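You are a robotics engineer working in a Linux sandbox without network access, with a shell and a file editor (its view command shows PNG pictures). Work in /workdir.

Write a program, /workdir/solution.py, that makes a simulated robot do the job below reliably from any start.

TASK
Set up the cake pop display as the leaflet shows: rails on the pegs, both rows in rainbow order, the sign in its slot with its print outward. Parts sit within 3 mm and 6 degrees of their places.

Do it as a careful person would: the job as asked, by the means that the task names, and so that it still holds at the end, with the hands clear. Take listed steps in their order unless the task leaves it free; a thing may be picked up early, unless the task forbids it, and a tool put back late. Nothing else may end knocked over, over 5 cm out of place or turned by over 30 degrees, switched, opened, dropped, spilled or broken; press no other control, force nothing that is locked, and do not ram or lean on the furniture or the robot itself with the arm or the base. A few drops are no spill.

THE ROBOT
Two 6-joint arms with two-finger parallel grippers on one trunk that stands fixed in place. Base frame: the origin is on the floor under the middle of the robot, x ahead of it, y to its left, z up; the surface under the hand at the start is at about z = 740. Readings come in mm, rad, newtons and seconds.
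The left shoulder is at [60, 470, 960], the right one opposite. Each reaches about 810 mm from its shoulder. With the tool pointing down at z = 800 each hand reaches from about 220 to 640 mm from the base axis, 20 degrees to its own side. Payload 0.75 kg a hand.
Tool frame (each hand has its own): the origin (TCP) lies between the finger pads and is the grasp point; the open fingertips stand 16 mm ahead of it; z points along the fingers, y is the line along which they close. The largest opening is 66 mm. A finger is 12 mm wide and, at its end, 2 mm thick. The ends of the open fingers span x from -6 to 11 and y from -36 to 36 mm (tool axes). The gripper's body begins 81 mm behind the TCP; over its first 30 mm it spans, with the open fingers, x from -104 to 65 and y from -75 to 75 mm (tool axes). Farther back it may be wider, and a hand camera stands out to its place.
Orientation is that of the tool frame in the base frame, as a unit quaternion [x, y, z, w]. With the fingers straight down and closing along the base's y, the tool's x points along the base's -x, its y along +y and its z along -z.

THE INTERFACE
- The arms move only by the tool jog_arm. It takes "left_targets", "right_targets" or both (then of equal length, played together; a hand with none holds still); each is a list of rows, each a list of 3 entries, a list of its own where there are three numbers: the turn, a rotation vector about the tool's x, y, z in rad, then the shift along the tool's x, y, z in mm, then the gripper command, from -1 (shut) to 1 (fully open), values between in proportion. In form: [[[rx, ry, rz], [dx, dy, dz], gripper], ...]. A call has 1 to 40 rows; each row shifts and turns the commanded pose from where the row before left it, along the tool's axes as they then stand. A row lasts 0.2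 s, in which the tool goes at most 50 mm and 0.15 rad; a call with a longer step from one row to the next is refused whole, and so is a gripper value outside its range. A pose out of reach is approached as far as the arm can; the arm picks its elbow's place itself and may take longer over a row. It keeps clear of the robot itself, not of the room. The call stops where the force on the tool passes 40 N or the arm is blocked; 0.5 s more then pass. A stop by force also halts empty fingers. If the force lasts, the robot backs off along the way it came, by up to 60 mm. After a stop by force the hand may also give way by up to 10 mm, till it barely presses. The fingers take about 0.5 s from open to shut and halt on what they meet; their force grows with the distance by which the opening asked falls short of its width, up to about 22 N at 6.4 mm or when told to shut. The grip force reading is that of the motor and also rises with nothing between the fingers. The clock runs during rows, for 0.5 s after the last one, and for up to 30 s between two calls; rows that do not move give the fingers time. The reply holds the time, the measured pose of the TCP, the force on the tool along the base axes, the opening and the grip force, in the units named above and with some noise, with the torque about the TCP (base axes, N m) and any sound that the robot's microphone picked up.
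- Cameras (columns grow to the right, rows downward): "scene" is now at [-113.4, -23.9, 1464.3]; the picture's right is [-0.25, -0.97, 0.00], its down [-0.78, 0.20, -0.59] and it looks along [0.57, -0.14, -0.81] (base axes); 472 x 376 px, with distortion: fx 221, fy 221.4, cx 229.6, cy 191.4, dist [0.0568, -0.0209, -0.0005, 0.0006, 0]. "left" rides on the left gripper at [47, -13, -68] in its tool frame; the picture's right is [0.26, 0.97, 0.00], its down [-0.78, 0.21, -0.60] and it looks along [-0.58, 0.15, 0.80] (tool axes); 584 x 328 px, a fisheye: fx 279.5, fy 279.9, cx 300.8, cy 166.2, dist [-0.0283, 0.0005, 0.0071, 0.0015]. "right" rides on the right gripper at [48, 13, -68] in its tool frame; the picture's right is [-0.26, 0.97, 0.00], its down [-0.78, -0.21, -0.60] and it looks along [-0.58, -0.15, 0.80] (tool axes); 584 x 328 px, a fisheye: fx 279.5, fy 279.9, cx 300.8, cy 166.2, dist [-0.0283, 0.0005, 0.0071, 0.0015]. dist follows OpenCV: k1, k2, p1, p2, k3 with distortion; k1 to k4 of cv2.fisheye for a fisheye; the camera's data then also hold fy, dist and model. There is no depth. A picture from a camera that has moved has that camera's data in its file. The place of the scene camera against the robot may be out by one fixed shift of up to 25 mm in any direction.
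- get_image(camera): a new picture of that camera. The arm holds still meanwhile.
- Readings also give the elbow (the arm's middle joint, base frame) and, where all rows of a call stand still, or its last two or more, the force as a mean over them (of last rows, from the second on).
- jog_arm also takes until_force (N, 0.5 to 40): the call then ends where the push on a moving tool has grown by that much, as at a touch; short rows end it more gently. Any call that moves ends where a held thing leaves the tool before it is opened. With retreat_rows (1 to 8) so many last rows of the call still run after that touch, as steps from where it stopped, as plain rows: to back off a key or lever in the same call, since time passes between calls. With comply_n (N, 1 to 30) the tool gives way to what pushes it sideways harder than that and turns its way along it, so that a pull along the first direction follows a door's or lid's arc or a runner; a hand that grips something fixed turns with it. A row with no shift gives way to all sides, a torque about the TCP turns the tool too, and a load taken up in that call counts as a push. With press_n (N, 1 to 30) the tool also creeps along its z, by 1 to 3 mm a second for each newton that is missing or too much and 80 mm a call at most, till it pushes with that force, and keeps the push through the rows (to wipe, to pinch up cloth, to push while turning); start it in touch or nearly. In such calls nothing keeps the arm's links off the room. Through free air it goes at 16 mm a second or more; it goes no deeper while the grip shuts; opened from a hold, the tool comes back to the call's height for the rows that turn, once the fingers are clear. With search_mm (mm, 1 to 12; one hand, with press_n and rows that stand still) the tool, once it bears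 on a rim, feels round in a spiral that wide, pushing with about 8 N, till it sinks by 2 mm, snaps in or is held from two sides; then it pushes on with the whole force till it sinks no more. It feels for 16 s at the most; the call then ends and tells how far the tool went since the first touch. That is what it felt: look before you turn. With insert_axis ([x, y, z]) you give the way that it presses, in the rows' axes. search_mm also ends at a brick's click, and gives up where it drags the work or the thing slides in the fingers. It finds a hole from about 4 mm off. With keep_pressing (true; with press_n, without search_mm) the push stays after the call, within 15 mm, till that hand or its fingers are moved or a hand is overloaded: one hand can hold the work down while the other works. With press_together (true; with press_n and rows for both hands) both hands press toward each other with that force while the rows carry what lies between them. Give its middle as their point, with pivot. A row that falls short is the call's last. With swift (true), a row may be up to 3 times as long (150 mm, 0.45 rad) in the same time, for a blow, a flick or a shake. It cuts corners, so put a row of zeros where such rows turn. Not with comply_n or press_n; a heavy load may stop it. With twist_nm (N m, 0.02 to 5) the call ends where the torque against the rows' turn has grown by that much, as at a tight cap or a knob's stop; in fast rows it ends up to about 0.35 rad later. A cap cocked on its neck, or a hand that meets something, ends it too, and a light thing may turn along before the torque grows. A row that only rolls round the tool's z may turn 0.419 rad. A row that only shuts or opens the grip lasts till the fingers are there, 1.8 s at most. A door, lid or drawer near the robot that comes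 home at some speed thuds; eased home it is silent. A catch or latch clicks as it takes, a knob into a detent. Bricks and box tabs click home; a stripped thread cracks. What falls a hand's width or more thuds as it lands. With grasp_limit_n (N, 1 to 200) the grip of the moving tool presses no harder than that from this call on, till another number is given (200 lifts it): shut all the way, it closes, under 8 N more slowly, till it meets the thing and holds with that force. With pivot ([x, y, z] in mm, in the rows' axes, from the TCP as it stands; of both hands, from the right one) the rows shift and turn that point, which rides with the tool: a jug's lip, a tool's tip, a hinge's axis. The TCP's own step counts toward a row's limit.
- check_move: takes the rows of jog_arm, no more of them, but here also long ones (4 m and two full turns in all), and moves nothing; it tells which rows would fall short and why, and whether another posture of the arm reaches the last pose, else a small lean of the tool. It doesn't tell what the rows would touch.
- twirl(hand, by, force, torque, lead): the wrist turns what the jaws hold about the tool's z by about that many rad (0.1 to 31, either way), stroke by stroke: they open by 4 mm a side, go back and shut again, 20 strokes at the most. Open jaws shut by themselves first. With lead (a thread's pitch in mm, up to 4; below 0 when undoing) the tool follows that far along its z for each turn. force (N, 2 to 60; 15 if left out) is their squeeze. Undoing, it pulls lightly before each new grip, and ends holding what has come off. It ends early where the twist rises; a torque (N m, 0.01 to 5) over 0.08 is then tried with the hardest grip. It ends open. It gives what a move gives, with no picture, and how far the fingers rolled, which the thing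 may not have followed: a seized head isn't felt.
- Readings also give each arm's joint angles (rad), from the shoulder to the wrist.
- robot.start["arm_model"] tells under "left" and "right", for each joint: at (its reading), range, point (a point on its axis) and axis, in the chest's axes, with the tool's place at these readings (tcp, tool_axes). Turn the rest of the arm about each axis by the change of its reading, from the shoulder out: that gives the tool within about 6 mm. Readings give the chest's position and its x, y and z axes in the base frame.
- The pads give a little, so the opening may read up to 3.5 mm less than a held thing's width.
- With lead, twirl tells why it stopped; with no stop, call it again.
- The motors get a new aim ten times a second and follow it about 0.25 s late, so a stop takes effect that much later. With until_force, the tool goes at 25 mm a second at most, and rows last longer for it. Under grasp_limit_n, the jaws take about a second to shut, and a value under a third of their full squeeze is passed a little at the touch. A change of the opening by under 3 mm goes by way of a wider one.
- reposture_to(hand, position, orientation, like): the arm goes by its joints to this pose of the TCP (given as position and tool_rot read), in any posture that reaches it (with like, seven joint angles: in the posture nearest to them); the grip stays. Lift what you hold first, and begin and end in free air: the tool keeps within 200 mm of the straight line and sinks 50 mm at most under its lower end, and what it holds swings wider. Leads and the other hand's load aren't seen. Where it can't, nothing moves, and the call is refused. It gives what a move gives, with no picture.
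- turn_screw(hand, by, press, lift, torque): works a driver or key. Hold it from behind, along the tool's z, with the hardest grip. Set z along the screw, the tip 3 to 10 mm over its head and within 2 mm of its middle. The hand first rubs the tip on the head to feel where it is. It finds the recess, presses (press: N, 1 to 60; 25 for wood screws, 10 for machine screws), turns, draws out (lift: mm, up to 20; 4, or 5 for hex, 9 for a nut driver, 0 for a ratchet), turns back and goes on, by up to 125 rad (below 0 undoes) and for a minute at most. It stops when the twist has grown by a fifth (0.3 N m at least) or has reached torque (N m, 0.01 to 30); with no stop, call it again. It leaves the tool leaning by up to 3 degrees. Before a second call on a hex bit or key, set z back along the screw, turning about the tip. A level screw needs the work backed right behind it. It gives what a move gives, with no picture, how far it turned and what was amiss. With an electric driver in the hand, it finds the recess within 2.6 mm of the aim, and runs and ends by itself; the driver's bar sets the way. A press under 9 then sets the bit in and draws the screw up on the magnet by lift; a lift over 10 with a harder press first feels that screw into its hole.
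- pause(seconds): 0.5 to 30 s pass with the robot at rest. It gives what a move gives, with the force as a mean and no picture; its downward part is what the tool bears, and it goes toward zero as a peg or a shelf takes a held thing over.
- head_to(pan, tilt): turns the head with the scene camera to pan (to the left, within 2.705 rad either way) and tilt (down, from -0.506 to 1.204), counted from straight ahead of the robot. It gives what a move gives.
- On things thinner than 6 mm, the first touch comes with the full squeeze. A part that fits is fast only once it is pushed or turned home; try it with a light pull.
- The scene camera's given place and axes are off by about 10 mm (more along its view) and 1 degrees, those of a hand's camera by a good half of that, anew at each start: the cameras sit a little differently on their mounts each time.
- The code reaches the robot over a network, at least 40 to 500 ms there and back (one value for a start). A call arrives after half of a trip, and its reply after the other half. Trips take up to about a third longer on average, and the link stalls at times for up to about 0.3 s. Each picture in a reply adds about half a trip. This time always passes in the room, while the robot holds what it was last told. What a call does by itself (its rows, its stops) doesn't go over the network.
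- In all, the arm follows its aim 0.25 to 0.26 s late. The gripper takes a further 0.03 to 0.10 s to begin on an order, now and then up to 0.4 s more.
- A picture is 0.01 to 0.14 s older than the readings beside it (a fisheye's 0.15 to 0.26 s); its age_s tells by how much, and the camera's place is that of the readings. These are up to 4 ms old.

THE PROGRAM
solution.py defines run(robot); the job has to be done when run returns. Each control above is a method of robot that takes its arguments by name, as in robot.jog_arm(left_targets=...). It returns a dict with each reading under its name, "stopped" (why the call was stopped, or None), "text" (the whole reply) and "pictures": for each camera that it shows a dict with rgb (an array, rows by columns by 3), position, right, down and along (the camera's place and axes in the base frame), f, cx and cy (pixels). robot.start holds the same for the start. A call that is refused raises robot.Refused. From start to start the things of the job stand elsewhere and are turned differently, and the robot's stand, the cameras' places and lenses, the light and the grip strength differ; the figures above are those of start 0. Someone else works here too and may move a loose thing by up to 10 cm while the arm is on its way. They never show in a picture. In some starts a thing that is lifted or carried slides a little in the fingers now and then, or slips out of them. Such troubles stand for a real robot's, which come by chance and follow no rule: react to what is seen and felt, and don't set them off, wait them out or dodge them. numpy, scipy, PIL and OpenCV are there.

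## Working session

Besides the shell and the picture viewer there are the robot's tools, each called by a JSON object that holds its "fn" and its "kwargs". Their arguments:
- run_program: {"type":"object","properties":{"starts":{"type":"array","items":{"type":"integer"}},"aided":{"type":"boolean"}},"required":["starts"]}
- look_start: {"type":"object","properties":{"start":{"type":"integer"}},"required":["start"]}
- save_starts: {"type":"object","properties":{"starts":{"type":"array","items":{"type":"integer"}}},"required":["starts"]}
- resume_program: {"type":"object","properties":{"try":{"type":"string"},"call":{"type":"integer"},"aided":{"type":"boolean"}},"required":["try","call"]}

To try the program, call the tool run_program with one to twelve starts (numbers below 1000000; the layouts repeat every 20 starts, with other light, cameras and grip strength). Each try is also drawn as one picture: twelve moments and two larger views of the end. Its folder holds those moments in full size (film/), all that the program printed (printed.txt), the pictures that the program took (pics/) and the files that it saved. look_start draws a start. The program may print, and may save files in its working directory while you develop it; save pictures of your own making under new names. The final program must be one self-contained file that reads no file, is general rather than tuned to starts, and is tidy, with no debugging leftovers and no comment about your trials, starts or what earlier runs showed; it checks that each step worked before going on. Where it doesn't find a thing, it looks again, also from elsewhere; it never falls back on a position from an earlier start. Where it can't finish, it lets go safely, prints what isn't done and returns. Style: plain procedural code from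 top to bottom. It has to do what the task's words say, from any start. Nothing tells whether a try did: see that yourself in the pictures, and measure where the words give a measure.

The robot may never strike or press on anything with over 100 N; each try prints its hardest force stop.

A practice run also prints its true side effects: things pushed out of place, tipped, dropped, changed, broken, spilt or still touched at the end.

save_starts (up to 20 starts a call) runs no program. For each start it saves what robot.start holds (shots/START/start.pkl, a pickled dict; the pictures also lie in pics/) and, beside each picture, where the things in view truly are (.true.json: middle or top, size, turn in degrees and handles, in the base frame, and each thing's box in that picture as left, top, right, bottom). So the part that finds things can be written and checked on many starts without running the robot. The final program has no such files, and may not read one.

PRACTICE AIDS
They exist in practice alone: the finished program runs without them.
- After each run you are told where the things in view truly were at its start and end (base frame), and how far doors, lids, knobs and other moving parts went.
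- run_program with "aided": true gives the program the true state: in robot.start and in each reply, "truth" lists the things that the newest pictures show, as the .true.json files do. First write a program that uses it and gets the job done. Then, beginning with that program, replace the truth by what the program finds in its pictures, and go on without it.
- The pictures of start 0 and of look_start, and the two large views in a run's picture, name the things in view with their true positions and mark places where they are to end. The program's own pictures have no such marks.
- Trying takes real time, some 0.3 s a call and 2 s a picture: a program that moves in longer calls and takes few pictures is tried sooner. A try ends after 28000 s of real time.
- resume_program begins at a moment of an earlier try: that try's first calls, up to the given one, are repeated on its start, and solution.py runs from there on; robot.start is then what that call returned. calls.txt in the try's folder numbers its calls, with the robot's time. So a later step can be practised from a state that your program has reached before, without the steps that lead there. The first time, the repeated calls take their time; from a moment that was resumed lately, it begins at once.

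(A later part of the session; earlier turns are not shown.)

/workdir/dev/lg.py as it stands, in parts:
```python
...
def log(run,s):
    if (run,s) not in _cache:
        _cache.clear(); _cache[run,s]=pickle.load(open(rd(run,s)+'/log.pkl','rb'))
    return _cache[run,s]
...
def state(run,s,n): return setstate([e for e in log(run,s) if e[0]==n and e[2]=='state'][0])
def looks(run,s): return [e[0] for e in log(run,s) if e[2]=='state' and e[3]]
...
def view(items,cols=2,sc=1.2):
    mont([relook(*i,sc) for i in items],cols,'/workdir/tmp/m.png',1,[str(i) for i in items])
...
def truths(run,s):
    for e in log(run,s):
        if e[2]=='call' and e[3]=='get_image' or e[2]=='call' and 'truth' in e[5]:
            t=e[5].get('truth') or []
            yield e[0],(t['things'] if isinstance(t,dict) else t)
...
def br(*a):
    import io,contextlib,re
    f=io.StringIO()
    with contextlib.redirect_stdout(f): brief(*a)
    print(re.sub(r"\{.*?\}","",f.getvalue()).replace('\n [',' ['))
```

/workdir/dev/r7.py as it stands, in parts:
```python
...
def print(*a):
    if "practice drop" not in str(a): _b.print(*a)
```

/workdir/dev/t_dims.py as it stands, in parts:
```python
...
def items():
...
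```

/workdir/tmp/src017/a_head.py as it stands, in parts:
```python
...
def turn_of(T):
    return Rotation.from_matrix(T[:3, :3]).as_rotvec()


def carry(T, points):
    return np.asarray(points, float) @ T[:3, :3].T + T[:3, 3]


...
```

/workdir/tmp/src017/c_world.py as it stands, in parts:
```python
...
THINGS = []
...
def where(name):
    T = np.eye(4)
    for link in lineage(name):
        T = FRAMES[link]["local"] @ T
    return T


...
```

{"fn": "run_program", "kwargs": {"starts": [0,1,2,3,4,6,8,12], "aided": true}}

```text
start 0: the program ran to its end; ended at 517 s after 313 calls; force stops 0; side effects: none; picture: runs/020_start0/film.png
truly, at the start (base frame, mm): stepped display stand middle [488.0, -50.0, 794.0], turned -88.0 degrees; wooden rail middle [362.0, -54.0, 760.0], turned -88.0 degrees; wooden rail middle [294.0, -56.0, 760.0], turned -88.0 degrees; red cake pop middle [396.0, 181.0, 805.0], turned -88.0 degrees; orange cake pop middle [394.0, 241.0, 805.0], turned -88.0 degrees; yellow cake pop middle [517.0, 185.0, 805.0], turned -88.0 degrees; green cake pop middle [454.0, 243.0, 805.0], turned -88.0 degrees; blue cake pop middle [456.0, 183.0, 805.0], turned -88.0 degrees; purple cake pop middle [514.0, 245.0, 805.0], turned -88.0 degrees; red cake pop middle [471.0, -281.0, 805.0], turned -88.0 degrees; orange cake pop middle [473.0, -341.0, 805.0], turned -88.0 degrees; yellow cake pop middle [531.0, -279.0, 805.0], turned -88.0 degrees; green cake pop middle [533.0, -339.0, 805.0], turned -88.0 degrees; blue cake pop middle [411.0, -283.0, 805.0], turned -88.0 degrees; purple cake pop middle [413.0, -343.0, 805.0], turned -88.0 degrees; name sign middle [319.0, -327.0, 774.0], turned -88.0 degrees
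truly, at the end (base frame, mm): stepped display stand middle [488.0, -50.0, 794.0], turned -88.0 degrees; wooden rail middle [534.0, -48.0, 836.0], turned -88.0 degrees; wooden rail middle [477.0, -50.0, 794.0], turned -88.0 degrees; red cake pop middle [396.0, 181.0, 805.0], turned -88.0 degrees; orange cake pop middle [394.0, 241.0, 805.0], turned -88.0 degrees; yellow cake pop middle [483.0, 270.0, 777.0], turned 11.0 degrees; green cake pop middle [454.0, 243.0, 805.0], turned -88.0 degrees; blue cake pop middle [456.0, 183.0, 805.0], turned -88.0 degrees; purple cake pop middle [514.0, 245.0, 805.0], turned -88.0 degrees; red cake pop middle [471.0, -281.0, 805.0], turned -88.0 degrees; orange cake pop middle [473.0, -341.0, 805.0], turned -88.0 degrees; yellow cake pop middle [539.0, -263.0, 784.0], turned 57.0 degrees; green cake pop middle [935.0, -211.0, 749.0], turned -65.0 degrees; blue cake pop middle [411.0, -283.0, 805.0], turned -88.0 degrees; purple cake pop middle [413.0, -343.0, 805.0], turned -88.0 degrees; name sign middle [319.0, -327.0, 774.0], turned -88.0 degrees
drop pop green 2 row 19 [ 551. -171.  905.]
drop pop yellow 1 row 13 [ 547. -252.  866.]
drop pop yellow 2 row 10 [516. 186. 780.]
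Looking again: no hand can bring pop yellow 1 to its place
Looking again: no hand can bring pop yellow 1 to its place
Looking again: no hand can bring pop yellow 1 to its place
Looking again: no hand can bring pop yellow 1 to its place
Looking again: no hand can bring pop yellow 1 to its place
Looking again: no hand can bring pop yellow 1 to its place
Looking again: no hand can bring pop yellow 1 to its place
While searching: pop green 2 not seen where expected
Looking again: no hand can bring pop yellow 1 to its place
Looking again: no hand can bring pop yellow 1 to its place
Looking again: no hand can bring pop yellow 1 to its place
Looking again: no hand can bring pop yellow 1 to its place
Looking again: no hand can bring pop yellow 1 to its place
Looking again: no hand can bring pop yellow 1 to its place
Not done: [('pop green 2', 'board', True), ('pop yellow 1', 'board', False), ('pop yellow 2', 'board', False)].
t 516.6 calls 313 cpu 213

start 1: the program ran to its end; ended at 448 s after 293 calls; force stops 0; side effects: none; picture: runs/020_start1/film.png
truly, at the start (base frame, mm): stepped display stand middle [489.0, -30.0, 794.0], turned -90.0 degrees; wooden rail middle [363.0, -30.0, 761.0], turned -90.0 degrees; wooden rail middle [295.0, -30.0, 761.0], turned -90.0 degrees; red cake pop middle [408.0, 201.0, 806.0], turned -90.0 degrees; orange cake pop middle [408.0, 263.0, 806.0], turned -90.0 degrees; yellow cake pop middle [528.0, 202.0, 806.0], turned -90.0 degrees; green cake pop middle [468.0, 261.0, 806.0], turned -90.0 degrees; blue cake pop middle [468.0, 201.0, 806.0], turned -90.0 degrees; purple cake pop middle [528.0, 261.0, 806.0], turned -90.0 degrees; red cake pop middle [468.0, -261.0, 805.0], turned -90.0 degrees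; orange cake pop middle [468.0, -321.0, 805.0], turned -90.0 degrees; yellow cake pop middle [528.0, -261.0, 805.0], turned -90.0 degrees; green cake pop middle [528.0, -320.0, 805.0], turned -90.0 degrees; blue cake pop middle [408.0, -261.0, 805.0], turned -90.0 degrees; purple cake pop middle [408.0, -321.0, 805.0], turned -90.0 degrees; name sign middle [311.0, -302.0, 774.0], turned -90.0 degrees
truly, at the end (base frame, mm): stepped display stand middle [489.0, -30.0, 794.0], turned -90.0 degrees; wooden rail middle [363.0, -30.0, 761.0], turned -90.0 degrees; wooden rail middle [302.0, 45.0, 761.0], turned -91.0 degrees; red cake pop middle [408.0, 200.0, 805.0], turned -90.0 degrees; orange cake pop middle [408.0, 264.0, 805.0], turned -91.0 degrees; yellow cake pop middle [528.0, 204.0, 805.0], turned -90.0 degrees; green cake pop middle [468.0, 260.0, 805.0], turned -90.0 degrees; blue cake pop middle [468.0, 200.0, 805.0], turned -89.0 degrees; purple cake pop middle [528.0, 260.0, 805.0], turned -90.0 degrees; red cake pop middle [469.0, -265.0, 805.0], turned -73.0 degrees; orange cake pop middle [469.0, -320.0, 805.0], turned -91.0 degrees; yellow cake pop middle [529.0, -260.0, 805.0], turned -90.0 degrees; green cake pop middle [529.0, -319.0, 805.0], turned -90.0 degrees; blue cake pop middle [409.0, -259.0, 805.0], turned -90.0 degrees; purple cake pop middle [409.0, -320.0, 805.0], turned -91.0 degrees; name sign middle [311.0, -302.0, 774.0], turned -90.0 degrees
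Looking again: rail 2 not seen where expected
Looking again: rail 2 not seen where expected
Looking again: rail 2 not seen where expected
Looking again: rail 2 not seen where expected
Looking again: rail 2 not seen where expected
Looking again: rail 2 not seen where expected
Looking again: rail 2 not seen where expected
Looking again: rail 2 not seen where expected
Looking again: rail 2 not seen where expected
Looking again: rail 2 not seen where expected
Looking again: rail 2 not seen where expected
Looking again: rail 2 not seen where expected
Looking again: rail 2 not seen where expected
Looking again: rail 2 not seen where expected
Looking again: rail 2 not seen where expected
Looking again: rail 2 not seen where expected
While letting go: rail 2 had to be laid down
Not done: [].
t 448.2 calls 293 cpu 50

start 2: the program ran to its end; ended at 521 s after 313 calls; force stops 0; side effects: pops blue is still touched; picture: runs/020_start2/film.png
truly, at the start (base frame, mm): stepped display stand middle [495.0, -39.0, 794.0], turned -90.0 degrees; wooden rail middle [369.0, -40.0, 761.0], turned -90.0 degrees; wooden rail middle [301.0, -40.0, 761.0], turned -90.0 degrees; red cake pop middle [412.0, 194.0, 806.0], turned -90.0 degrees; orange cake pop middle [412.0, 254.0, 806.0], turned -90.0 degrees; yellow cake pop middle [532.0, 195.0, 806.0], turned -90.0 degrees; green cake pop middle [471.0, 253.0, 806.0], turned -90.0 degrees; blue cake pop middle [472.0, 195.0, 806.0], turned -90.0 degrees; purple cake pop middle [531.0, 253.0, 806.0], turned -90.0 degrees; red cake pop middle [475.0, -269.0, 805.0], turned -90.0 degrees; orange cake pop middle [476.0, -329.0, 805.0], turned -90.0 degrees; yellow cake pop middle [535.0, -269.0, 805.0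], turned -90.0 degrees; green cake pop middle [536.0, -329.0, 805.0], turned -90.0 degrees; blue cake pop middle [415.0, -270.0, 805.0], turned -90.0 degrees; purple cake pop middle [416.0, -330.0, 805.0], turned -90.0 degrees; name sign middle [319.0, -312.0, 774.0], turned -90.0 degrees
truly, at the end (base frame, mm): stepped display stand middle [495.0, -38.0, 795.0], turned -90.0 degrees; wooden rail middle [541.0, -39.0, 837.0], turned -89.0 degrees; wooden rail middle [483.0, -38.0, 795.0], turned -90.0 degrees; red cake pop middle [513.0, 90.0, 843.0], turned -132.0 degrees; orange cake pop middle [412.0, 255.0, 806.0], turned -88.0 degrees; yellow cake pop middle [532.0, 196.0, 806.0], turned -90.0 degrees; green cake pop middle [472.0, 251.0, 806.0], turned -89.0 degrees; blue cake pop middle [515.0, 88.0, 850.0], turned 68.0 degrees; purple cake pop middle [532.0, 251.0, 806.0], turned -88.0 degrees; red cake pop middle [476.0, -273.0, 805.0], turned -81.0 degrees; yellow cake pop middle [536.0, -268.0, 805.0], turned -90.0 degrees; green cake pop middle [537.0, -328.0, 805.0], turned -90.0 degrees; blue cake pop middle [542.0, -108.0, 904.0], turned 41.0 degrees; purple cake pop middle [417.0, -329.0, 805.0], turned -90.0 degrees; name sign middle [319.0, -312.0, 774.0], turned -90.0 degrees; pink backdrop board middle [427.0, -39.0, 745.0], turned -90.0 degrees
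drop pop red 2 row 20 [540.  78. 942.]
drop pop blue 2 row 11 [ 453. -232.  814.]
drop pop blue 1 row 18 [486.  47. 874.]
Looking again: stand not seen where expected
Looking again: stand not seen where expected
Looking again: stand not seen where expected
Looking again: stand not seen where expected
Looking again: stand not seen where expected
Looking again: stand not seen where expected
Looking again: stand not seen where expected
Looking again: stand not seen where expected
Looking again: stand not seen where expected
Looking again: stand not seen where expected
line 1243, in glide
    drive(robot, hand, path, pace, in_air)
    ~~~~~^^^^^^^^^^^^^^^^^^^^^^^^^^^^^^^^^
  File "solution.py", line 1228, in drive
    send(robot, hand, paced(hand, np.array(aims), pace))
    ~~~~^^^^^^^^^^^^^^^^^^^^^^^^^^^^^^^^^^^^^^^^^^^^^^^^
  File "solution.py", line 1189, in send
    reply = robot.jog_arm(**{hand + "_targets": rows}, **options)
  File "solution.py", line 1913, in jog_arm
    return s._r.jog_arm(**kw)
           ~~~~~~~~~~~~^^^^^^
  File "solution.py", line 1869, in call
    if _C["t"] > _C.get("limit", 1000): raise KeyboardInterrupt("time limit")
                                        ^^^^^^^^^^^^^^^^^^^^^^^^^^^^^^^^^^^^^
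KeyboardInterrupt: time limit

t 521.2 calls 313 cpu 65

start 3: the program ran to its end; ended at 196 s after 140 calls; force stops 0; side effects: none; picture: runs/020_start3/film.png
truly, at the start (base frame, mm): stepped display stand middle [493.0, -53.0, 794.0], turned -87.0 degrees; wooden rail middle [367.0, -59.0, 760.0], turned -87.0 degrees; wooden rail middle [299.0, -62.0, 760.0], turned -87.0 degrees; red cake pop middle [398.0, 177.0, 805.0], turned -87.0 degrees; orange cake pop middle [395.0, 236.0, 805.0], turned -87.0 degrees; yellow cake pop middle [518.0, 182.0, 805.0], turned -87.0 degrees; green cake pop middle [455.0, 239.0, 805.0], turned -87.0 degrees; blue cake pop middle [458.0, 179.0, 805.0], turned -87.0 degrees; purple cake pop middle [515.0, 242.0, 805.0], turned -87.0 degrees; red cake pop middle [479.0, -284.0, 805.0], turned -87.0 degrees; orange cake pop middle [482.0, -344.0, 805.0], turned -87.0 degrees; yellow cake pop middle [539.0, -281.0, 805.0], turned -87.0 degrees; green cake pop middle [542.0, -341.0, 805.0], turned -87.0 degrees; blue cake pop middle [419.0, -287.0, 805.0], turned -87.0 degrees; purple cake pop middle [422.0, -347.0, 805.0], turned -87.0 degrees; name sign middle [328.0, -333.0, 774.0], turned -87.0 degrees
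truly, at the end (base frame, mm): stepped display stand middle [493.0, -53.0, 794.0], turned -87.0 degrees; wooden rail middle [539.0, -50.0, 836.0], turned -87.0 degrees; wooden rail middle [481.0, -53.0, 794.0], turned -87.0 degrees; red cake pop middle [330.0, 147.0, 757.0], turned 62.0 degrees; orange cake pop middle [454.0, 93.0, 791.0], turned 117.0 degrees; yellow cake pop middle [518.0, 182.0, 805.0], turned -87.0 degrees; green cake pop middle [455.0, 239.0, 805.0], turned -87.0 degrees; blue cake pop middle [458.0, 179.0, 805.0], turned -87.0 degrees; purple cake pop middle [515.0, 242.0, 805.0], turned -87.0 degrees; red cake pop middle [483.0, -285.0, 805.0], turned -85.0 degrees; orange cake pop middle [482.0, -344.0, 805.0], turned -87.0 degrees; yellow cake pop middle [539.0, -281.0, 805.0], turned -87.0 degrees; green cake pop middle [542.0, -341.0, 805.0], turned -87.0 degrees; blue cake pop middle [450.0, -212.0, 767.0], turned -107.0 degrees; purple cake pop middle [422.0, -347.0, 805.0], turned -87.0 degrees; name sign middle [328.0, -333.0, 774.0], turned -87.0 degrees
drop pop blue 2 row 13 [ 464. -244.  887.]
drop pop orange 2 row 16 [461. 151. 896.]
drop pop red 2 row 10 [400. 181. 790.]
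Not done: [('pop blue 2', 'board', False), ('pop orange 2', 'board', False), ('pop red 2', 'board', False)].
t 194.2 calls 140 cpu 37

start 4: the program ran to its end; ended at 240 s after 150 calls; force stops 0; side effects: none; picture: runs/020_start4/film.png
truly, at the start (base frame, mm): stepped display stand middle [494.0, -52.0, 794.0], turned -88.0 degrees; wooden rail middle [368.0, -56.0, 760.0], turned -88.0 degrees; wooden rail middle [300.0, -59.0, 760.0], turned -88.0 degrees; red cake pop middle [402.0, 178.0, 805.0], turned -88.0 degrees; orange cake pop middle [400.0, 238.0, 805.0], turned -88.0 degrees; yellow cake pop middle [522.0, 182.0, 805.0], turned -88.0 degrees; green cake pop middle [460.0, 240.0, 805.0], turned -88.0 degrees; blue cake pop middle [462.0, 180.0, 805.0], turned -88.0 degrees; purple cake pop middle [520.0, 242.0, 805.0], turned -88.0 degrees; red cake pop middle [477.0, -284.0, 805.0], turned -88.0 degrees; orange cake pop middle [479.0, -344.0, 805.0], turned -88.0 degrees; yellow cake pop middle [537.0, -282.0, 805.0], turned -88.0 degrees; green cake pop middle [539.0, -342.0, 805.0], turned -88.0 degrees; blue cake pop middle [417.0, -286.0, 805.0], turned -88.0 degrees; purple cake pop middle [419.0, -345.0, 805.0], turned -88.0 degrees; name sign middle [325.0, -330.0, 774.0], turned -88.0 degrees
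truly, at the end (base frame, mm): stepped display stand middle [494.0, -52.0, 794.0], turned -88.0 degrees; wooden rail middle [540.0, -51.0, 836.0], turned -88.0 degrees; wooden rail middle [482.0, -53.0, 794.0], turned -88.0 degrees; red cake pop middle [402.0, 178.0, 805.0], turned -88.0 degrees; orange cake pop middle [572.0, 138.0, 754.0], turned -73.0 degrees; yellow cake pop middle [522.0, 182.0, 805.0], turned -88.0 degrees; green cake pop middle [460.0, 240.0, 805.0], turned -88.0 degrees; blue cake pop middle [462.0, 180.0, 805.0], turned -88.0 degrees; purple cake pop middle [520.0, 242.0, 805.0], turned -88.0 degrees; red cake pop middle [480.0, -282.0, 805.0], turned -87.0 degrees; orange cake pop middle [480.0, -345.0, 805.0], turned -64.0 degrees; yellow cake pop middle [445.0, -214.0, 767.0], turned -125.0 degrees; green cake pop middle [538.0, -341.0, 805.0], turned -88.0 degrees; blue cake pop middle [416.0, -285.0, 805.0], turned -89.0 degrees; purple cake pop middle [449.0, -249.0, 773.0], turned 133.0 degrees; name sign middle [325.0, -330.0, 774.0], turned -88.0 degrees
drop pop purple 2 row 15 [ 483. -288.  892.]
drop pop yellow 2 row 12 [ 539. -282.  841.]
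drop pop orange 2 row 18 [486. 120. 906.]
While searching: pop orange 2 not seen where expected
Not done: [('pop purple 2', 'board', False), ('pop yellow 2', 'board', False), ('pop orange 2', 'board', False)].
t 237.4 calls 150 cpu 43

start 6: the program ran to its end; ended at 314 s after 210 calls; force stops 0; side effects: none; picture: runs/020_start6/film.png
truly, at the start (base frame, mm): stepped display stand middle [496.0, -34.0, 794.0], turned -91.0 degrees; wooden rail middle [370.0, -33.0, 761.0], turned -91.0 degrees; wooden rail middle [302.0, -32.0, 761.0], turned -91.0 degrees; red cake pop middle [418.0, 199.0, 806.0], turned -91.0 degrees; orange cake pop middle [418.0, 260.0, 806.0], turned -91.0 degrees; yellow cake pop middle [538.0, 199.0, 806.0], turned -91.0 degrees; green cake pop middle [478.0, 257.0, 806.0], turned -91.0 degrees; blue cake pop middle [478.0, 200.0, 806.0], turned -91.0 degrees; purple cake pop middle [538.0, 256.0, 806.0], turned -91.0 degrees; red cake pop middle [472.0, -264.0, 805.0], turned -91.0 degrees; orange cake pop middle [471.0, -324.0, 805.0], turned -91.0 degrees; yellow cake pop middle [531.0, -266.0, 805.0], turned -91.0 degrees; green cake pop middle [531.0, -325.0, 805.0], turned -91.0 degrees; blue cake pop middle [412.0, -264.0, 805.0], turned -91.0 degrees; purple cake pop middle [411.0, -324.0, 805.0], turned -91.0 degrees; name sign middle [314.0, -304.0, 774.0], turned -91.0 degrees
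truly, at the end (base frame, mm): stepped display stand middle [496.0, -34.0, 795.0], turned -91.0 degrees; wooden rail middle [541.0, -35.0, 837.0], turned -91.0 degrees; wooden rail middle [484.0, -34.0, 795.0], turned -91.0 degrees; red cake pop middle [541.0, 78.0, 881.0], turned -9.0 degrees; orange cake pop middle [442.0, 174.0, 783.0], turned -131.0 degrees; yellow cake pop middle [538.0, 196.0, 806.0], turned -92.0 degrees; green cake pop middle [475.0, 255.0, 806.0], turned -90.0 degrees; blue cake pop middle [478.0, 200.0, 806.0], turned -90.0 degrees; purple cake pop middle [535.0, 260.0, 806.0], turned -86.0 degrees; red cake pop middle [348.0, -207.0, 757.0], turned -108.0 degrees; orange cake pop middle [364.0, -176.0, 757.0], turned -114.0 degrees; yellow cake pop middle [532.0, -264.0, 805.0], turned -92.0 degrees; green cake pop middle [532.0, -324.0, 805.0], turned -91.0 degrees; blue cake pop middle [412.0, -263.0, 805.0], turned -91.0 degrees; purple cake pop middle [412.0, -323.0, 805.0], turned -91.0 degrees; name sign middle [314.0, -304.0, 774.0], turned -91.0 degrees
drop pop red 1 row 10 [435. 182. 802.]
drop pop red 2 row 21 [ 485. -124.  854.]
Looking again: pop red 1 is not in the fingers
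While searching: pop orange 1 not seen where expected
While searching: pop orange 1 not seen where expected
drop pop orange 2 row 19 [ 533. -182.  880.]
Not done: [('pop red 1', 'rail 1', False), ('pop red 2', 'board', False), ('pop orange 2', 'board', False)].
t 308.3 calls 210 cpu 64

start 8: the program ran to its end; ended at 370 s after 205 calls; force stops 0; side effects: none; picture: runs/020_start8/film.png
truly, at the start (base frame, mm): stepped display stand middle [490.0, -35.0, 794.0], turned -89.0 degrees; wooden rail middle [364.0, -38.0, 761.0], turned -89.0 degrees; wooden rail middle [296.0, -39.0, 761.0], turned -89.0 degrees; red cake pop middle [403.0, 195.0, 806.0], turned -89.0 degrees; orange cake pop middle [401.0, 255.0, 806.0], turned -89.0 degrees; yellow cake pop middle [523.0, 198.0, 806.0], turned -89.0 degrees; green cake pop middle [461.0, 255.0, 806.0], turned -89.0 degrees; blue cake pop middle [463.0, 195.0, 806.0], turned -89.0 degrees; purple cake pop middle [522.0, 257.0, 806.0], turned -89.0 degrees; red cake pop middle [474.0, -266.0, 805.0], turned -89.0 degrees; orange cake pop middle [475.0, -326.0, 805.0], turned -89.0 degrees; yellow cake pop middle [534.0, -265.0, 805.0], turned -89.0 degrees; green cake pop middle [535.0, -324.0, 805.0], turned -89.0 degrees; blue cake pop middle [414.0, -267.0, 805.0], turned -89.0 degrees; purple cake pop middle [415.0, -327.0, 805.0], turned -89.0 degrees; name sign middle [318.0, -311.0, 774.0], turned -89.0 degrees
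truly, at the end (base frame, mm): stepped display stand middle [490.0, -35.0, 794.0], turned -89.0 degrees; wooden rail middle [536.0, -34.0, 837.0], turned -89.0 degrees; wooden rail middle [478.0, -35.0, 795.0], turned -89.0 degrees; red cake pop middle [338.0, 39.0, 757.0], turned -78.0 degrees; orange cake pop middle [402.0, 253.0, 806.0], turned -89.0 degrees; yellow cake pop middle [523.0, 197.0, 806.0], turned -89.0 degrees; green cake pop middle [462.0, 254.0, 806.0], turned -89.0 degrees; blue cake pop middle [464.0, 194.0, 806.0], turned -89.0 degrees; purple cake pop middle [522.0, 256.0, 806.0], turned -89.0 degrees; red cake pop middle [475.0, -265.0, 805.0], turned -89.0 degrees; orange cake pop middle [476.0, -325.0, 805.0], turned -89.0 degrees; yellow cake pop middle [620.0, -219.0, 754.0], turned 55.0 degrees; green cake pop middle [536.0, -323.0, 805.0], turned -89.0 degrees; blue cake pop middle [639.0, -108.0, 750.0], turned -60.0 degrees; purple cake pop middle [416.0, -326.0, 805.0], turned -89.0 degrees; name sign middle [318.0, -311.0, 774.0], turned -89.0 degrees
drop pop yellow 1 row 16 [ 525. -216.  861.]
While searching: pop yellow 1 not seen where expected
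drop pop blue 2 row 18 [ 530. -117.  933.]
drop pop red 1 row 21 [531.  76. 942.]
While searching: pop red 1 not seen where expected
While searching: pop red 1 not seen where expected
While searching: pop red 1 not seen where expected
Not done: [('pop yellow 1', 'board', False), ('pop blue 2', 'board', True), ('pop red 1', 'board', True)].
t 368.4 calls 205 cpu 91

start 12: the program ran to its end; ended at 213 s after 154 calls; force stops 0; side effects: none; picture: runs/020_start12/film.png
truly, at the start (base frame, mm): stepped display stand middle [489.0, -30.0, 794.0], turned -90.0 degrees; wooden rail middle [363.0, -30.0, 761.0], turned -90.0 degrees; wooden rail middle [295.0, -30.0, 761.0], turned -90.0 degrees; red cake pop middle [408.0, 201.0, 806.0], turned -90.0 degrees; orange cake pop middle [408.0, 262.0, 806.0], turned -90.0 degrees; yellow cake pop middle [528.0, 202.0, 806.0], turned -90.0 degrees; green cake pop middle [468.0, 260.0, 806.0], turned -90.0 degrees; blue cake pop middle [468.0, 200.0, 806.0], turned -90.0 degrees; purple cake pop middle [528.0, 260.0, 806.0], turned -90.0 degrees; red cake pop middle [468.0, -261.0, 805.0], turned -90.0 degrees; orange cake pop middle [468.0, -321.0, 805.0], turned -90.0 degrees; yellow cake pop middle [528.0, -261.0, 805.0], turned -90.0 degrees; green cake pop middle [528.0, -321.0, 805.0], turned -90.0 degrees; blue cake pop middle [408.0, -261.0, 805.0], turned -90.0 degrees; purple cake pop middle [408.0, -321.0, 805.0], turned -90.0 degrees; name sign middle [311.0, -302.0, 774.0], turned -90.0 degrees
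truly, at the end (base frame, mm): stepped display stand middle [489.0, -30.0, 794.0], turned -90.0 degrees; wooden rail middle [535.0, -30.0, 837.0], turned -90.0 degrees; wooden rail middle [477.0, -30.0, 795.0], turned -90.0 degrees; red cake pop middle [441.0, 124.0, 769.0], turned -53.0 degrees; orange cake pop middle [365.0, 297.0, 777.0], turned -94.0 degrees; yellow cake pop middle [528.0, 200.0, 806.0], turned -90.0 degrees; green cake pop middle [468.0, 260.0, 806.0], turned -90.0 degrees; blue cake pop middle [468.0, 204.0, 806.0], turned -87.0 degrees; purple cake pop middle [528.0, 260.0, 806.0], turned -90.0 degrees; red cake pop middle [469.0, -260.0, 805.0], turned -91.0 degrees; orange cake pop middle [469.0, -320.0, 805.0], turned -91.0 degrees; yellow cake pop middle [528.0, -260.0, 805.0], turned -91.0 degrees; green cake pop middle [529.0, -320.0, 805.0], turned -91.0 degrees; blue cake pop middle [453.0, -166.0, 807.0], turned -79.0 degrees; purple cake pop middle [409.0, -320.0, 805.0], turned -91.0 degrees; name sign middle [311.0, -302.0, 774.0], turned -90.0 degrees
Looking again: rail 1 not seen where expected
drop pop red 2 row 10 [427. 186. 800.]
drop pop blue 2 row 14 [ 489. -162.  868.]
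drop pop orange 1 row 12 [414. 255. 860.]
Not done: [('pop red 2', 'board', False), ('pop blue 2', 'board', False), ('pop orange 1', 'board', False)].
t 210.8 calls 154 cpu 40
```

```bash
cd /workdir/dev; cat > q.py <<'EOF'
exec(open('lg.py').read())
br(20,1,0,62); br(20,12,0,75)
print([ (e[0],e[3]) for e in log(20,1) if e[2]=='missing'][:5])
EOF
python q.py | cut -c1-1200
```

```text
1 
#6 t7 rail 2->stand 0 right g3/54: [#8 missing right ] 73 G(0.0,-0.1,-0.6) 66 G(0.3,-0.1,-0.7) gap27.4 [#16 missing left ] 31/67 [#16 trouble rail 2 not seen where expected] [#22 survey [] ] [#24 views ] [#24 lost []] [#27 missing left ] 25/69 [#27 trouble rail 2 not seen where expected] [#33 survey [] ] [#35 views ] [#35 lost []] [#38 missing left ] 56/71 [#40 missing left ] 42/72 [#40 trouble rail 2 not seen where expected] [#46 survey [] ] [#48 views ] [#48 lost []] 41/69 57/75 L(1.7,1.2,11.6|-0.9,0.3,-9.0|65) L(0.6,0.2,3.6|-0.2,0.0,0.1|1) 59/71 L(0.4,0.6,3.5|-0.1,0.0,0.6|7) L(-0.9,-0.8,6.6|0.0,0.0,0.1|9) L(-0.1,0.3,4.3|0.1,0.0,0.7|9) 60/69 L(-0.2,0.3,3.7|-0.1,0.0,0.6|8)

12 
#6 t7 rail 2->stand 0 right g3/54: 77 G(-0.6,0.4,0.1) 87 G(-0.5,0.0,-0.8) gap27.3 84/72 84/67 L(3.4,3.0,12.3|0.8,0.0,0.9|19) L(0.3,0.5,3.6|-0.2,0.0,0.6|5) 78/61 L(0.2,0.7,3.9|-0.3,0.0,0.5|6) L(-0.7,-0.3,5.0|-0.3,0.0,0.2|3) L(-0.2,0.1,5.0|-0.2,0.0,0.4|5) 88/65 L(-0.0,0.0,4.8|-0.2,0.0,0.6|5) 63/68 #29bite(0.7,0.7,6.0,0.9,0.7,3.3) 69/70 #31down(0.4,0.2,0.4,0.7,0.2,-3.8) 76 #34seated(0.4,-0.1,-0.3,0.1,-0.1,-0.7)
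#34 t38 rail 1->stand 0 right g7/54: [#37 missing right ] 5 [#37 trouble rail 1 not seen where expected] [#40 survey ['rail 1'] ] [#42 views ] [#42 lost []]
#42 t49 rail 1->stand 0 right g7/54: 91 G(0.0,0.2,-0.0) 83 G(-0.3,0.2,0.2) gap27.5 83/82 86/76 L(3.2,1.5,14.4|0.7,0.0,-0.1|14) L(-1.3,0.2,3.5|-0.4,0.0,0.6|4) L(-0.3,-0.3,4.0|0.5,0.0,0.5|3) 88/71 L(-0.6,-0.5,2.9|0.3,0.0,0.8|7) L(0.6,-0.3,2.9|0.8,0.0,1.0|7) L(-0.9,-0.1,2.4|0.0,0.0,0.3|5) L(0.1,0.7,4.2|-0.1,0.0,0.3|4) 92/72 L(0.0,0.5,3.2|-0.2,0.0,0.5|7) 90/74 #68bite(0.0,0.4,5.7,0.1,0.4,5.7) 91/78 #70down(-0.4,-0.5,0.2,-0.6,-0.5,-1.5) 97 #73seated(0.0,-0.4,-0.5,-0.5,-0.4,-0.5)
#73 t83 pop red 2->rail 1 115 left g3/52:

[(8, 'right'), (16, 'left'), (27, 'left'), (38, 'left'), (40, 'left')]
```

```bash
cd /workdir/dev; cat > q.py <<'EOF'
exec(open('lg.py').read())
T=dict(truths(20,1))
for n in looks(20,1)[:14]:
    c,w=state(20,1,n)
    if n in T and THINGS: print(n,c,w,carry(where('rail 2'),(0,0,12.5)).round(),turn_of(where('rail 2')).round(2),[(t['centre'],t.get('tilt')) for t in T[n] if 'rail' in t['name']])
view([(20,1,8),(20,1,11),(20,1,16),(20,1,40)],2,1.1)
EOF
python q.py | cut -c1-300
```

```text
8 right ('rail 2',) [292. -29. 760.] [-0. -0.  0.] [([363.0, -30.0, 761.0], 0), ([302.0, -59.0, 761.0], 0)]
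11 right ('rail 2',) [300. -11. 760.] [ 0. -0.  0.] [([363.0, -30.0, 761.0], 0), ([302.0, -59.0, 761.0], 0)]
16 left ('rail 2', 'stand') [476. -28. 875.] [ 0.04 -0.05 -0.  ] [([363.0, -30.0, 761.0], 0), ([479.0, -79.0, 873.0], 4)]
22 scene () [ 226. -271. 1052.] [ 0.01  0.04 -0.71] [([363.0, -30.0, 761.0], 0), ([198.0, -310.0, 1050.0], 4)]
23 left () [ 227. -271. 1052.] [ 0.05  0.02 -0.71] [([363.0, -30.0, 761.0], 0), ([198.0, -310.0, 1050.0], 4)]
24 right () [ 227. -271. 1052.] [ 0.05  0.02 -0.71] [([363.0, -30.0, 761.0], 0), ([198.0, -310.0, 1050.0], 4)]
27 left ('rail 2', 'stand') [475. -26. 875.] [ 0.05 -0.05 -0.  ] [([363.0, -30.0, 761.0], 0), ([477.0, -75.0, 873.0], 3)]
33 scene () [ 224. -271. 1052.] [ 0.06  0.02 -0.7 ] [([363.0, -30.0, 761.0], 0), ([197.0, -310.0, 1050.0], 4)]
34 left () [ 224. -271. 1051.] [ 0.06  0.01 -0.7 ] [([363.0, -30.0, 761.0], 0), ([197.0, -310.0, 1050.0], 4)]
35 right () [ 224. -272. 1051.] [ 0.06  0.01 -0.7 ] [([363.0, -30.0, 761.0], 0), ([197.0, -310.0, 1050.0], 4)]
38 left ('rail 2', 'stand') [475. -27. 876.] [ 0.05 -0.04  0.  ] [([363.0, -30.0, 761.0], 0), ([477.0, -77.0, 870.0], 7)]
40 left ('rail 2', 'stand') [475. -28. 821.] [-0.  0. -0.] [([363.0, -30.0, 761.0], 0), ([474.0, -82.0, 824.0], 2)]
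46 scene () [ 229. -266. 1050.] [ 0.13 -0.02 -0.68] [([363.0, -30.0, 761.0], 0), ([198.0, -308.0, 1046.0], 8)]
16 rail 2 not seen where expected
40 rail 2 not seen where expected
```

View /workdir/tmp/m.png

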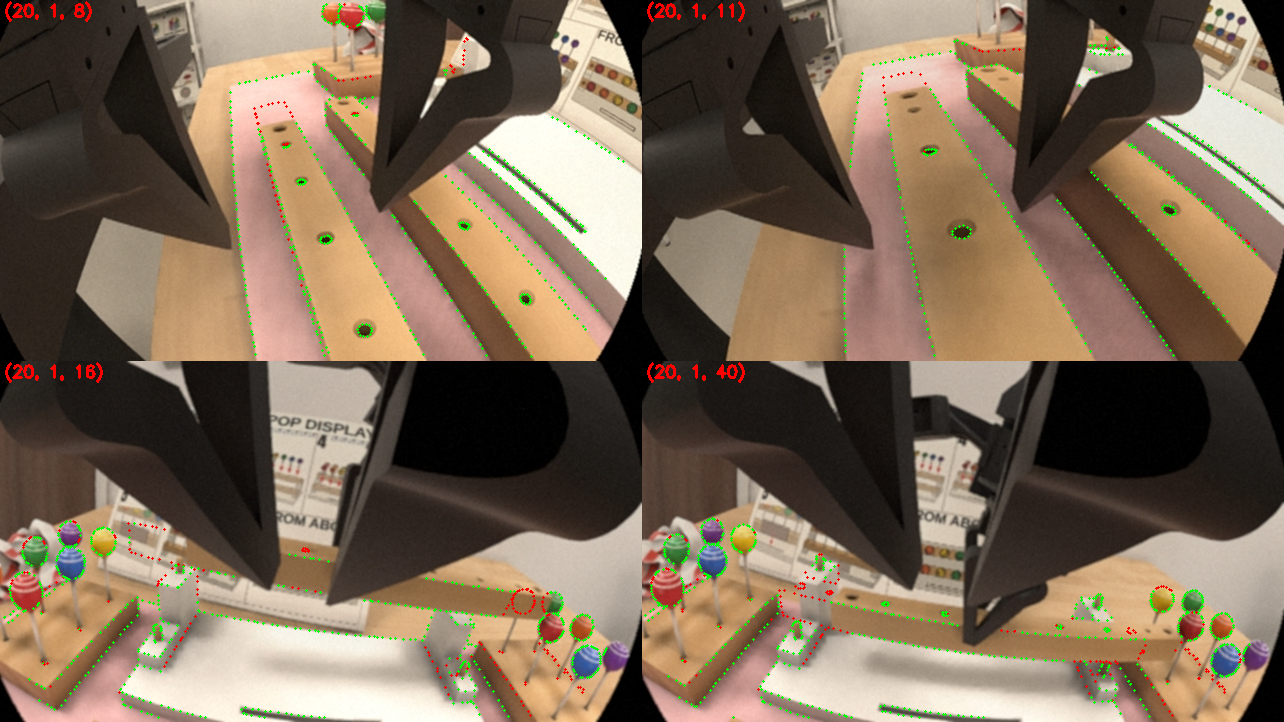

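```bash
cd /workdir/dev; cat > q.py <<'EOF'
exec(open('lg.py').read())
tr=[e[0] for e in log(20,2) if e[2]=='trouble' and 'stand' in e[3]]
br(20,2,tr[0]-22,tr[1])
l=[n for n in looks(20,2) if n<=tr[0]]
view([(20,2,l[-2]),(20,2,l[-1])],2,1.1)
import collections
for r in (14,15):
  for d in sorted(glob.glob(f'/workdir/runs/{r:03d}_*')):
    s=int(d.split('start')[1]);L=log(r,s)
    print(s,[(e[0],{k:float(v) for k,v in e[4].items()}) for e in L if e[2]=='missing'],sorted(float(e[4]['stand']) for e in L if e[2]=='look' and 'stand' in e[4])[:3])
EOF
python q.py | cut -c1-900
```

```text
2  84 68 [#135 stick [492.  89. 822.] [0.65 0.09 0.76] 3.0] [#136 regain pop blue 1 True board [550.  97. 890.]] [#137 survey [] ] [#139 views ] [#139 lost []]
#139 t213 pop blue 2->rail 1 -69 right g15/52: 89 G(0.4,-1.4,-0.2) 91 G(0.5,-1.4,-0.3) gap28.6 100/85 100/54 L(-3.8,0.1,14.2|53) L(0.1,1.3,5.6|6) L(-0.1,1.2,4.2|6) L(-0.1,-0.2,4.4|4) [#154 missing right ] 100/42 [#154 trouble stand not seen where expected] [#158 survey [] ] [#160 views ] [#160 lost []] 100/89 100/56 L(1.7,2.4,13.6|28) L(-0.6,-0.8,6.5|20) L(0.3,0.0,4.5|22) 100/52 L(0.2,0.2,4.7|22) [#169 missing right ] 100/35 [#169 trouble stand not seen where expected]

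154 stand not seen where expected
60 [] [0.7, 0.73, 0.74]
61 [] [0.7, 0.71, 0.72]
62 [(39, {'rail 1': 0.03})] [0.66, 0.7, 0.7]
63 [(8, {'rail 2': 0.01})] [0.65, 0.68, 0.7]
64 [] [0.7, 0.7, 0.7]
65 [] [0.69, 0.7, 0.71]
66 [] [0.64, 0.66, 0.68]
67 [] [0.65, 0.69, 0.7]
68 [] [0.7, 0.71, 0.71]
69 [] [0.69, 0.7, 0.71]
70 [(8, {'rail 2': 0.01})] [0.65, 0.71, 0.73]
71 [] [0.65, 0.66, 0.67]
72 [(43, {'rail 1': 0.02})] [0.64, 0.66, 0.67]
73 [] [0.7, 0.71, 0.72]
74 [(8, {'rail 2': 0.01})] [0.68, 0.69, 0.7]
75 [] [0.73, 0.74, 0.75]
76 [(534, {'sign': 0.18})] [0.64, 0.66, 0.67]
77 [(472, {'sign': 0.26})] [0.65, 0.68, 0.69]
78 [] [0.68, 0.69, 0.72]
79 [(39, {'rail 1': 0.42})] [0.68, 0.7, 0.71]
81 [] [0.7, 0.72, 0.72]
82 [] [0.68, 0.71, 0.72]
83 [] [0.66, 0.69, 0.7]
86 [] [0.67, 0.69, 0.71]
```

View /workdir/tmp/m.png

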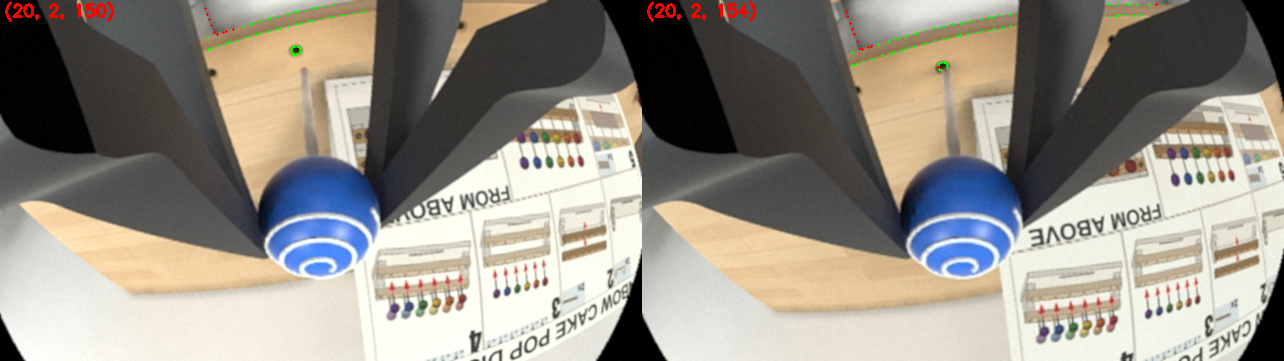

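```bash
cd /workdir/dev; cat > q7.py <<'EOF'
exec(open('lg.py').read())
f=lambda a:','.join('%.0f'%x for x in np.ravel(a))
r=int(sys.argv[1])
for s in map(int,sys.argv[2:]):
    L=log(r,s);T=dict(truths(r,s));print('==',s);name=None;seen=set()
    def true(n,name,c):
        for k in sorted(T,key=lambda k:abs(k-n)):
            ts=[t for t in T[k] if name.split()[1] in t['name'] and t.get('tilt',0)>10]
            if ts: return min(ts,key=lambda t:np.linalg.norm(t['centre']-c))
        return {'centre':np.zeros(3)}
    for e in L:
        if e[2]=='ball':
            name=e[3];t=true(e[0],name,e[4]);key=(name,tuple(np.round(e[4]/15)),e[5]>0.9)
            if key not in seen: print(f"#{e[0]} {name} ball {f(e[4])} sc {e[5]} true mid {f(t['centre'])} tilt {t.get('tilt')} d {np.linalg.norm(t['centre']-e[4]):.0f}")
            seen.add(key)
        if e[2]=='stick':
            m=e[3]+37.5*e[4];t=true(e[0],name,m)
            print(f"   #{e[0]} stick ball {f(e[3])} way {e[4]} votes {e[5]:.2f} err {f(m-t['centre'])}")
        if e[2]=='missing' and name in e[4]: print('   missing',e[0],e[3],e[4][name])
EOF
python q7.py 20 0 2 3 4 6 8 12
```

```text
== 0
#82 pop green 2 ball 472,-325,759 sc 0.01 true mid 935,-211,749 tilt 82 d 477
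#87 pop green 2 ball 502,140,913 sc 0.0 true mid 935,-211,749 tilt 82 d 581
#108 pop green 2 ball 378,-514,928 sc 0.0 true mid 935,-211,749 tilt 82 d 659
#113 pop green 2 ball 479,-341,842 sc 0.1 true mid 935,-211,749 tilt 82 d 483
#118 pop yellow 1 ball 540,-236,766 sc 1.72 true mid 539,-263,784 tilt 127 d 32
   #124 stick ball 545,-236,762 way [-0.09 -0.78  0.63] votes 2.96 err 3,-2,2
#144 pop green 2 ball 457,-317,760 sc 0.02 true mid 935,-211,749 tilt 82 d 490
#149 pop green 2 ball 550,-477,919 sc 0.0 true mid 935,-211,749 tilt 82 d 498
#154 pop yellow 2 ball 476,239,791 sc 1.27 true mid 483,270,777 tilt 69 d 35
   #160 stick ball 475,237,792 way [ 0.36  0.86 -0.35] votes 2.11 err 6,-1,2
#167 pop green 2 ball 405,-523,900 sc 0.0 true mid 935,-211,749 tilt 82 d 633
#172 pop green 2 ball 459,164,866 sc 0.01 true mid 935,-211,749 tilt 82 d 617
#185 pop green 2 ball 461,154,869 sc 0.01 true mid 935,-211,749 tilt 82 d 610
#193 pop green 2 ball 586,-145,809 sc 0.0 true mid 935,-211,749 tilt 82 d 360
#198 pop green 2 ball 497,-261,897 sc 0.0 true mid 935,-211,749 tilt 82 d 465
#206 pop green 2 ball 409,-523,915 sc 0.0 true mid 935,-211,749 tilt 82 d 634
#211 pop green 2 ball 455,177,861 sc 0.01 true mid 935,-211,749 tilt 82 d 627
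#219 pop green 2 ball 505,-87,779 sc 0.0 true mid 935,-211,749 tilt 82 d 449
#232 pop green 2 ball 520,-98,761 sc 0.0 true mid 935,-211,749 tilt 82 d 430
#237 pop green 2 ball 464,174,865 sc 0.01 true mid 935,-211,749 tilt 82 d 619
#250 pop green 2 ball 401,-295,910 sc 2.28 true mid 935,-211,749 tilt 82 d 564
   missing 254 right 0.22
#261 pop green 2 ball 507,-645,831 sc 0.0 true mid 935,-211,749 tilt 82 d 615
#265 pop green 2 ball 134,-580,865 sc 0.0 true mid 935,-211,749 tilt 82 d 890
#272 pop green 2 ball 100,-638,771 sc 0.0 true mid 935,-211,749 tilt 82 d 938
#276 pop green 2 ball 363,-601,902 sc 0.0 true mid 935,-211,749 tilt 82 d 709
#283 pop green 2 ball 108,-568,833 sc 0.0 true mid 935,-211,749 tilt 82 d 905
#287 pop green 2 ball 142,-645,869 sc 0.0 true mid 935,-211,749 tilt 82 d 912
#294 pop green 2 ball 568,-645,813 sc 0.0 true mid 935,-211,749 tilt 82 d 572
#298 pop green 2 ball 341,-645,922 sc 0.0 true mid 935,-211,749 tilt 82 d 756
#309 pop green 2 ball 100,-524,928 sc 0.0 true mid 935,-211,749 tilt 82 d 910
== 2
#78 pop red 2 ball 535,79,865 sc 2.74 true mid 512,87,842 tilt 54 d 33
   #84 stick ball 540,79,863 way [-0.75  0.32 -0.58] votes 2.69 err -0,4,-1
#104 pop blue 2 ball 446,-254,797 sc 1.79 true mid 431,-229,776 tilt 68 d 36
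   #110 stick ball 451,-256,790 way [-0.5   0.8  -0.33] votes 2.65 err 1,3,2
#129 pop blue 1 ball 492,88,825 sc 2.46 true mid 516,89,850 tilt 138 d 35
   #135 stick ball 492,89,822 way [0.65 0.09 0.76] votes 3.00 err 0,3,0
== 3
#76 pop blue 2 ball 481,-222,769 sc 1.61 true mid 450,-212,767 tilt 98 d 33
   #82 stick ball 485,-221,762 way [-0.95  0.28  0.14] votes 2.50 err -1,2,0
#101 pop orange 2 ball 447,119,770 sc 2.21 true mid 454,93,791 tilt 141 d 34
   #107 stick ball 452,119,764 way [ 0.08 -0.65  0.76] votes 2.25 err 1,2,2
#127 pop red 2 ball 359,137,771 sc 1.65 true mid 330,147,757 tilt 82 d 34
   #133 stick ball 363,135,763 way [-0.92  0.37 -0.14] votes 2.87 err -2,2,1
== 4
#75 pop purple 2 ball 438,-275,793 sc 2.24 true mid 451,-250,776 tilt 68 d 33
   #81 stick ball 440,-276,790 way [ 0.48  0.78 -0.4 ] votes 2.25 err 7,3,-1
#102 pop yellow 2 ball 476,-227,775 sc 2.66 true mid 445,-214,767 tilt 97 d 35
   #108 stick ball 484,-228,764 way [-0.89  0.44  0.13] votes 2.73 err 6,2,2
#127 pop orange 2 ball 513,420,768 sc 0.96 true mid 572,138,754 tilt 77 d 288
   missing 129 left 0.24
#135 pop orange 2 ball 534,134,768 sc 2.21 true mid 572,138,754 tilt 77 d 41
   #143 stick ball 540,133,763 way [ 0.93  0.29 -0.25] votes 2.89 err 3,6,-0
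== 6
#76 pop red 1 ball 431,242,791 sc 1.74 true mid 397,229,780 tilt 74 d 38
   #82 stick ball 433,243,791 way [-0.86 -0.44 -0.27] votes 2.85 err 4,-2,1
#101 pop red 2 ball 382,-221,770 sc 2.03 true mid 349,-207,757 tilt 82 d 38
   #107 stick ball 387,-221,763 way [-0.94  0.31 -0.14] votes 2.71 err 3,-2,1
#126 pop orange 1 ball 341,273,922 sc 1.52 true mid 442,174,783 tilt 125 d 198
   missing 128 left 0.19
#134 pop orange 1 ball 159,-54,928 sc 1.59 true mid 442,174,783 tilt 125 d 391
   missing 138 right 0.12
#184 pop orange 1 ball 458,154,771 sc 1.49 true mid 442,174,783 tilt 125 d 28
   #190 stick ball 469,153,764 way [-0.63  0.53  0.57] votes 2.89 err 3,-1,2
#194 pop orange 2 ball 393,-195,770 sc 2.23 true mid 364,-176,757 tilt 82 d 37
   #200 stick ball 401,-193,763 way [-0.9   0.41 -0.17] votes 2.79 err 3,-2,-0
#207 pop purple 1 ball 540,260,840 sc 1.37 true mid 0,0,0 tilt None d 1032
== 8
#79 pop yellow 1 ball 539,-208,812 sc 0.92 true mid 620,-220,754 tilt 76 d 100
   missing 81 right 0.07
#87 pop yellow 1 ball 581,-229,767 sc 0.65 true mid 620,-220,754 tilt 76 d 42
#108 pop yellow 1 ball 544,-215,805 sc 0.86 true mid 620,-220,754 tilt 76 d 92
#118 pop blue 2 ball 604,-124,754 sc 0.46 true mid 639,-108,750 tilt 84 d 39
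#143 pop yellow 1 ball 374,42,761 sc 1.45 true mid 620,-219,754 tilt 76 d 359
   #149 stick ball 374,42,763 way [-0.97 -0.2  -0.15] votes 2.61 err -282,254,3
#163 pop red 1 ball 529,409,763 sc 1.16 true mid 338,39,757 tilt 82 d 416
   missing 165 left 0.14
   missing 167 left 0.23
#173 pop red 1 ball 589,347,753 sc 0.84 true mid 338,39,757 tilt 82 d 397
   missing 193 left 0.11
#198 pop red 1 ball 334,283,928 sc 1.38 true mid 338,39,757 tilt 82 d 298
   missing 201 left 0.22
== 12
#90 pop red 2 ball 464,151,770 sc 2.12 true mid 442,124,769 tilt 100 d 35
   #96 stick ball 469,151,763 way [-0.69 -0.72  0.09] votes 2.52 err 1,0,-3
#116 pop blue 2 ball 481,-149,825 sc 2.55 true mid 453,-166,807 tilt 68 d 37
   #122 stick ball 485,-150,821 way [-0.84 -0.4  -0.38] votes 2.51 err 0,1,-0
#141 pop orange 1 ball 381,274,799 sc 1.79 true mid 365,297,777 tilt 68 d 36
   #147 stick ball 386,273,790 way [-0.56  0.73 -0.39] votes 2.33 err 0,3,-2
```

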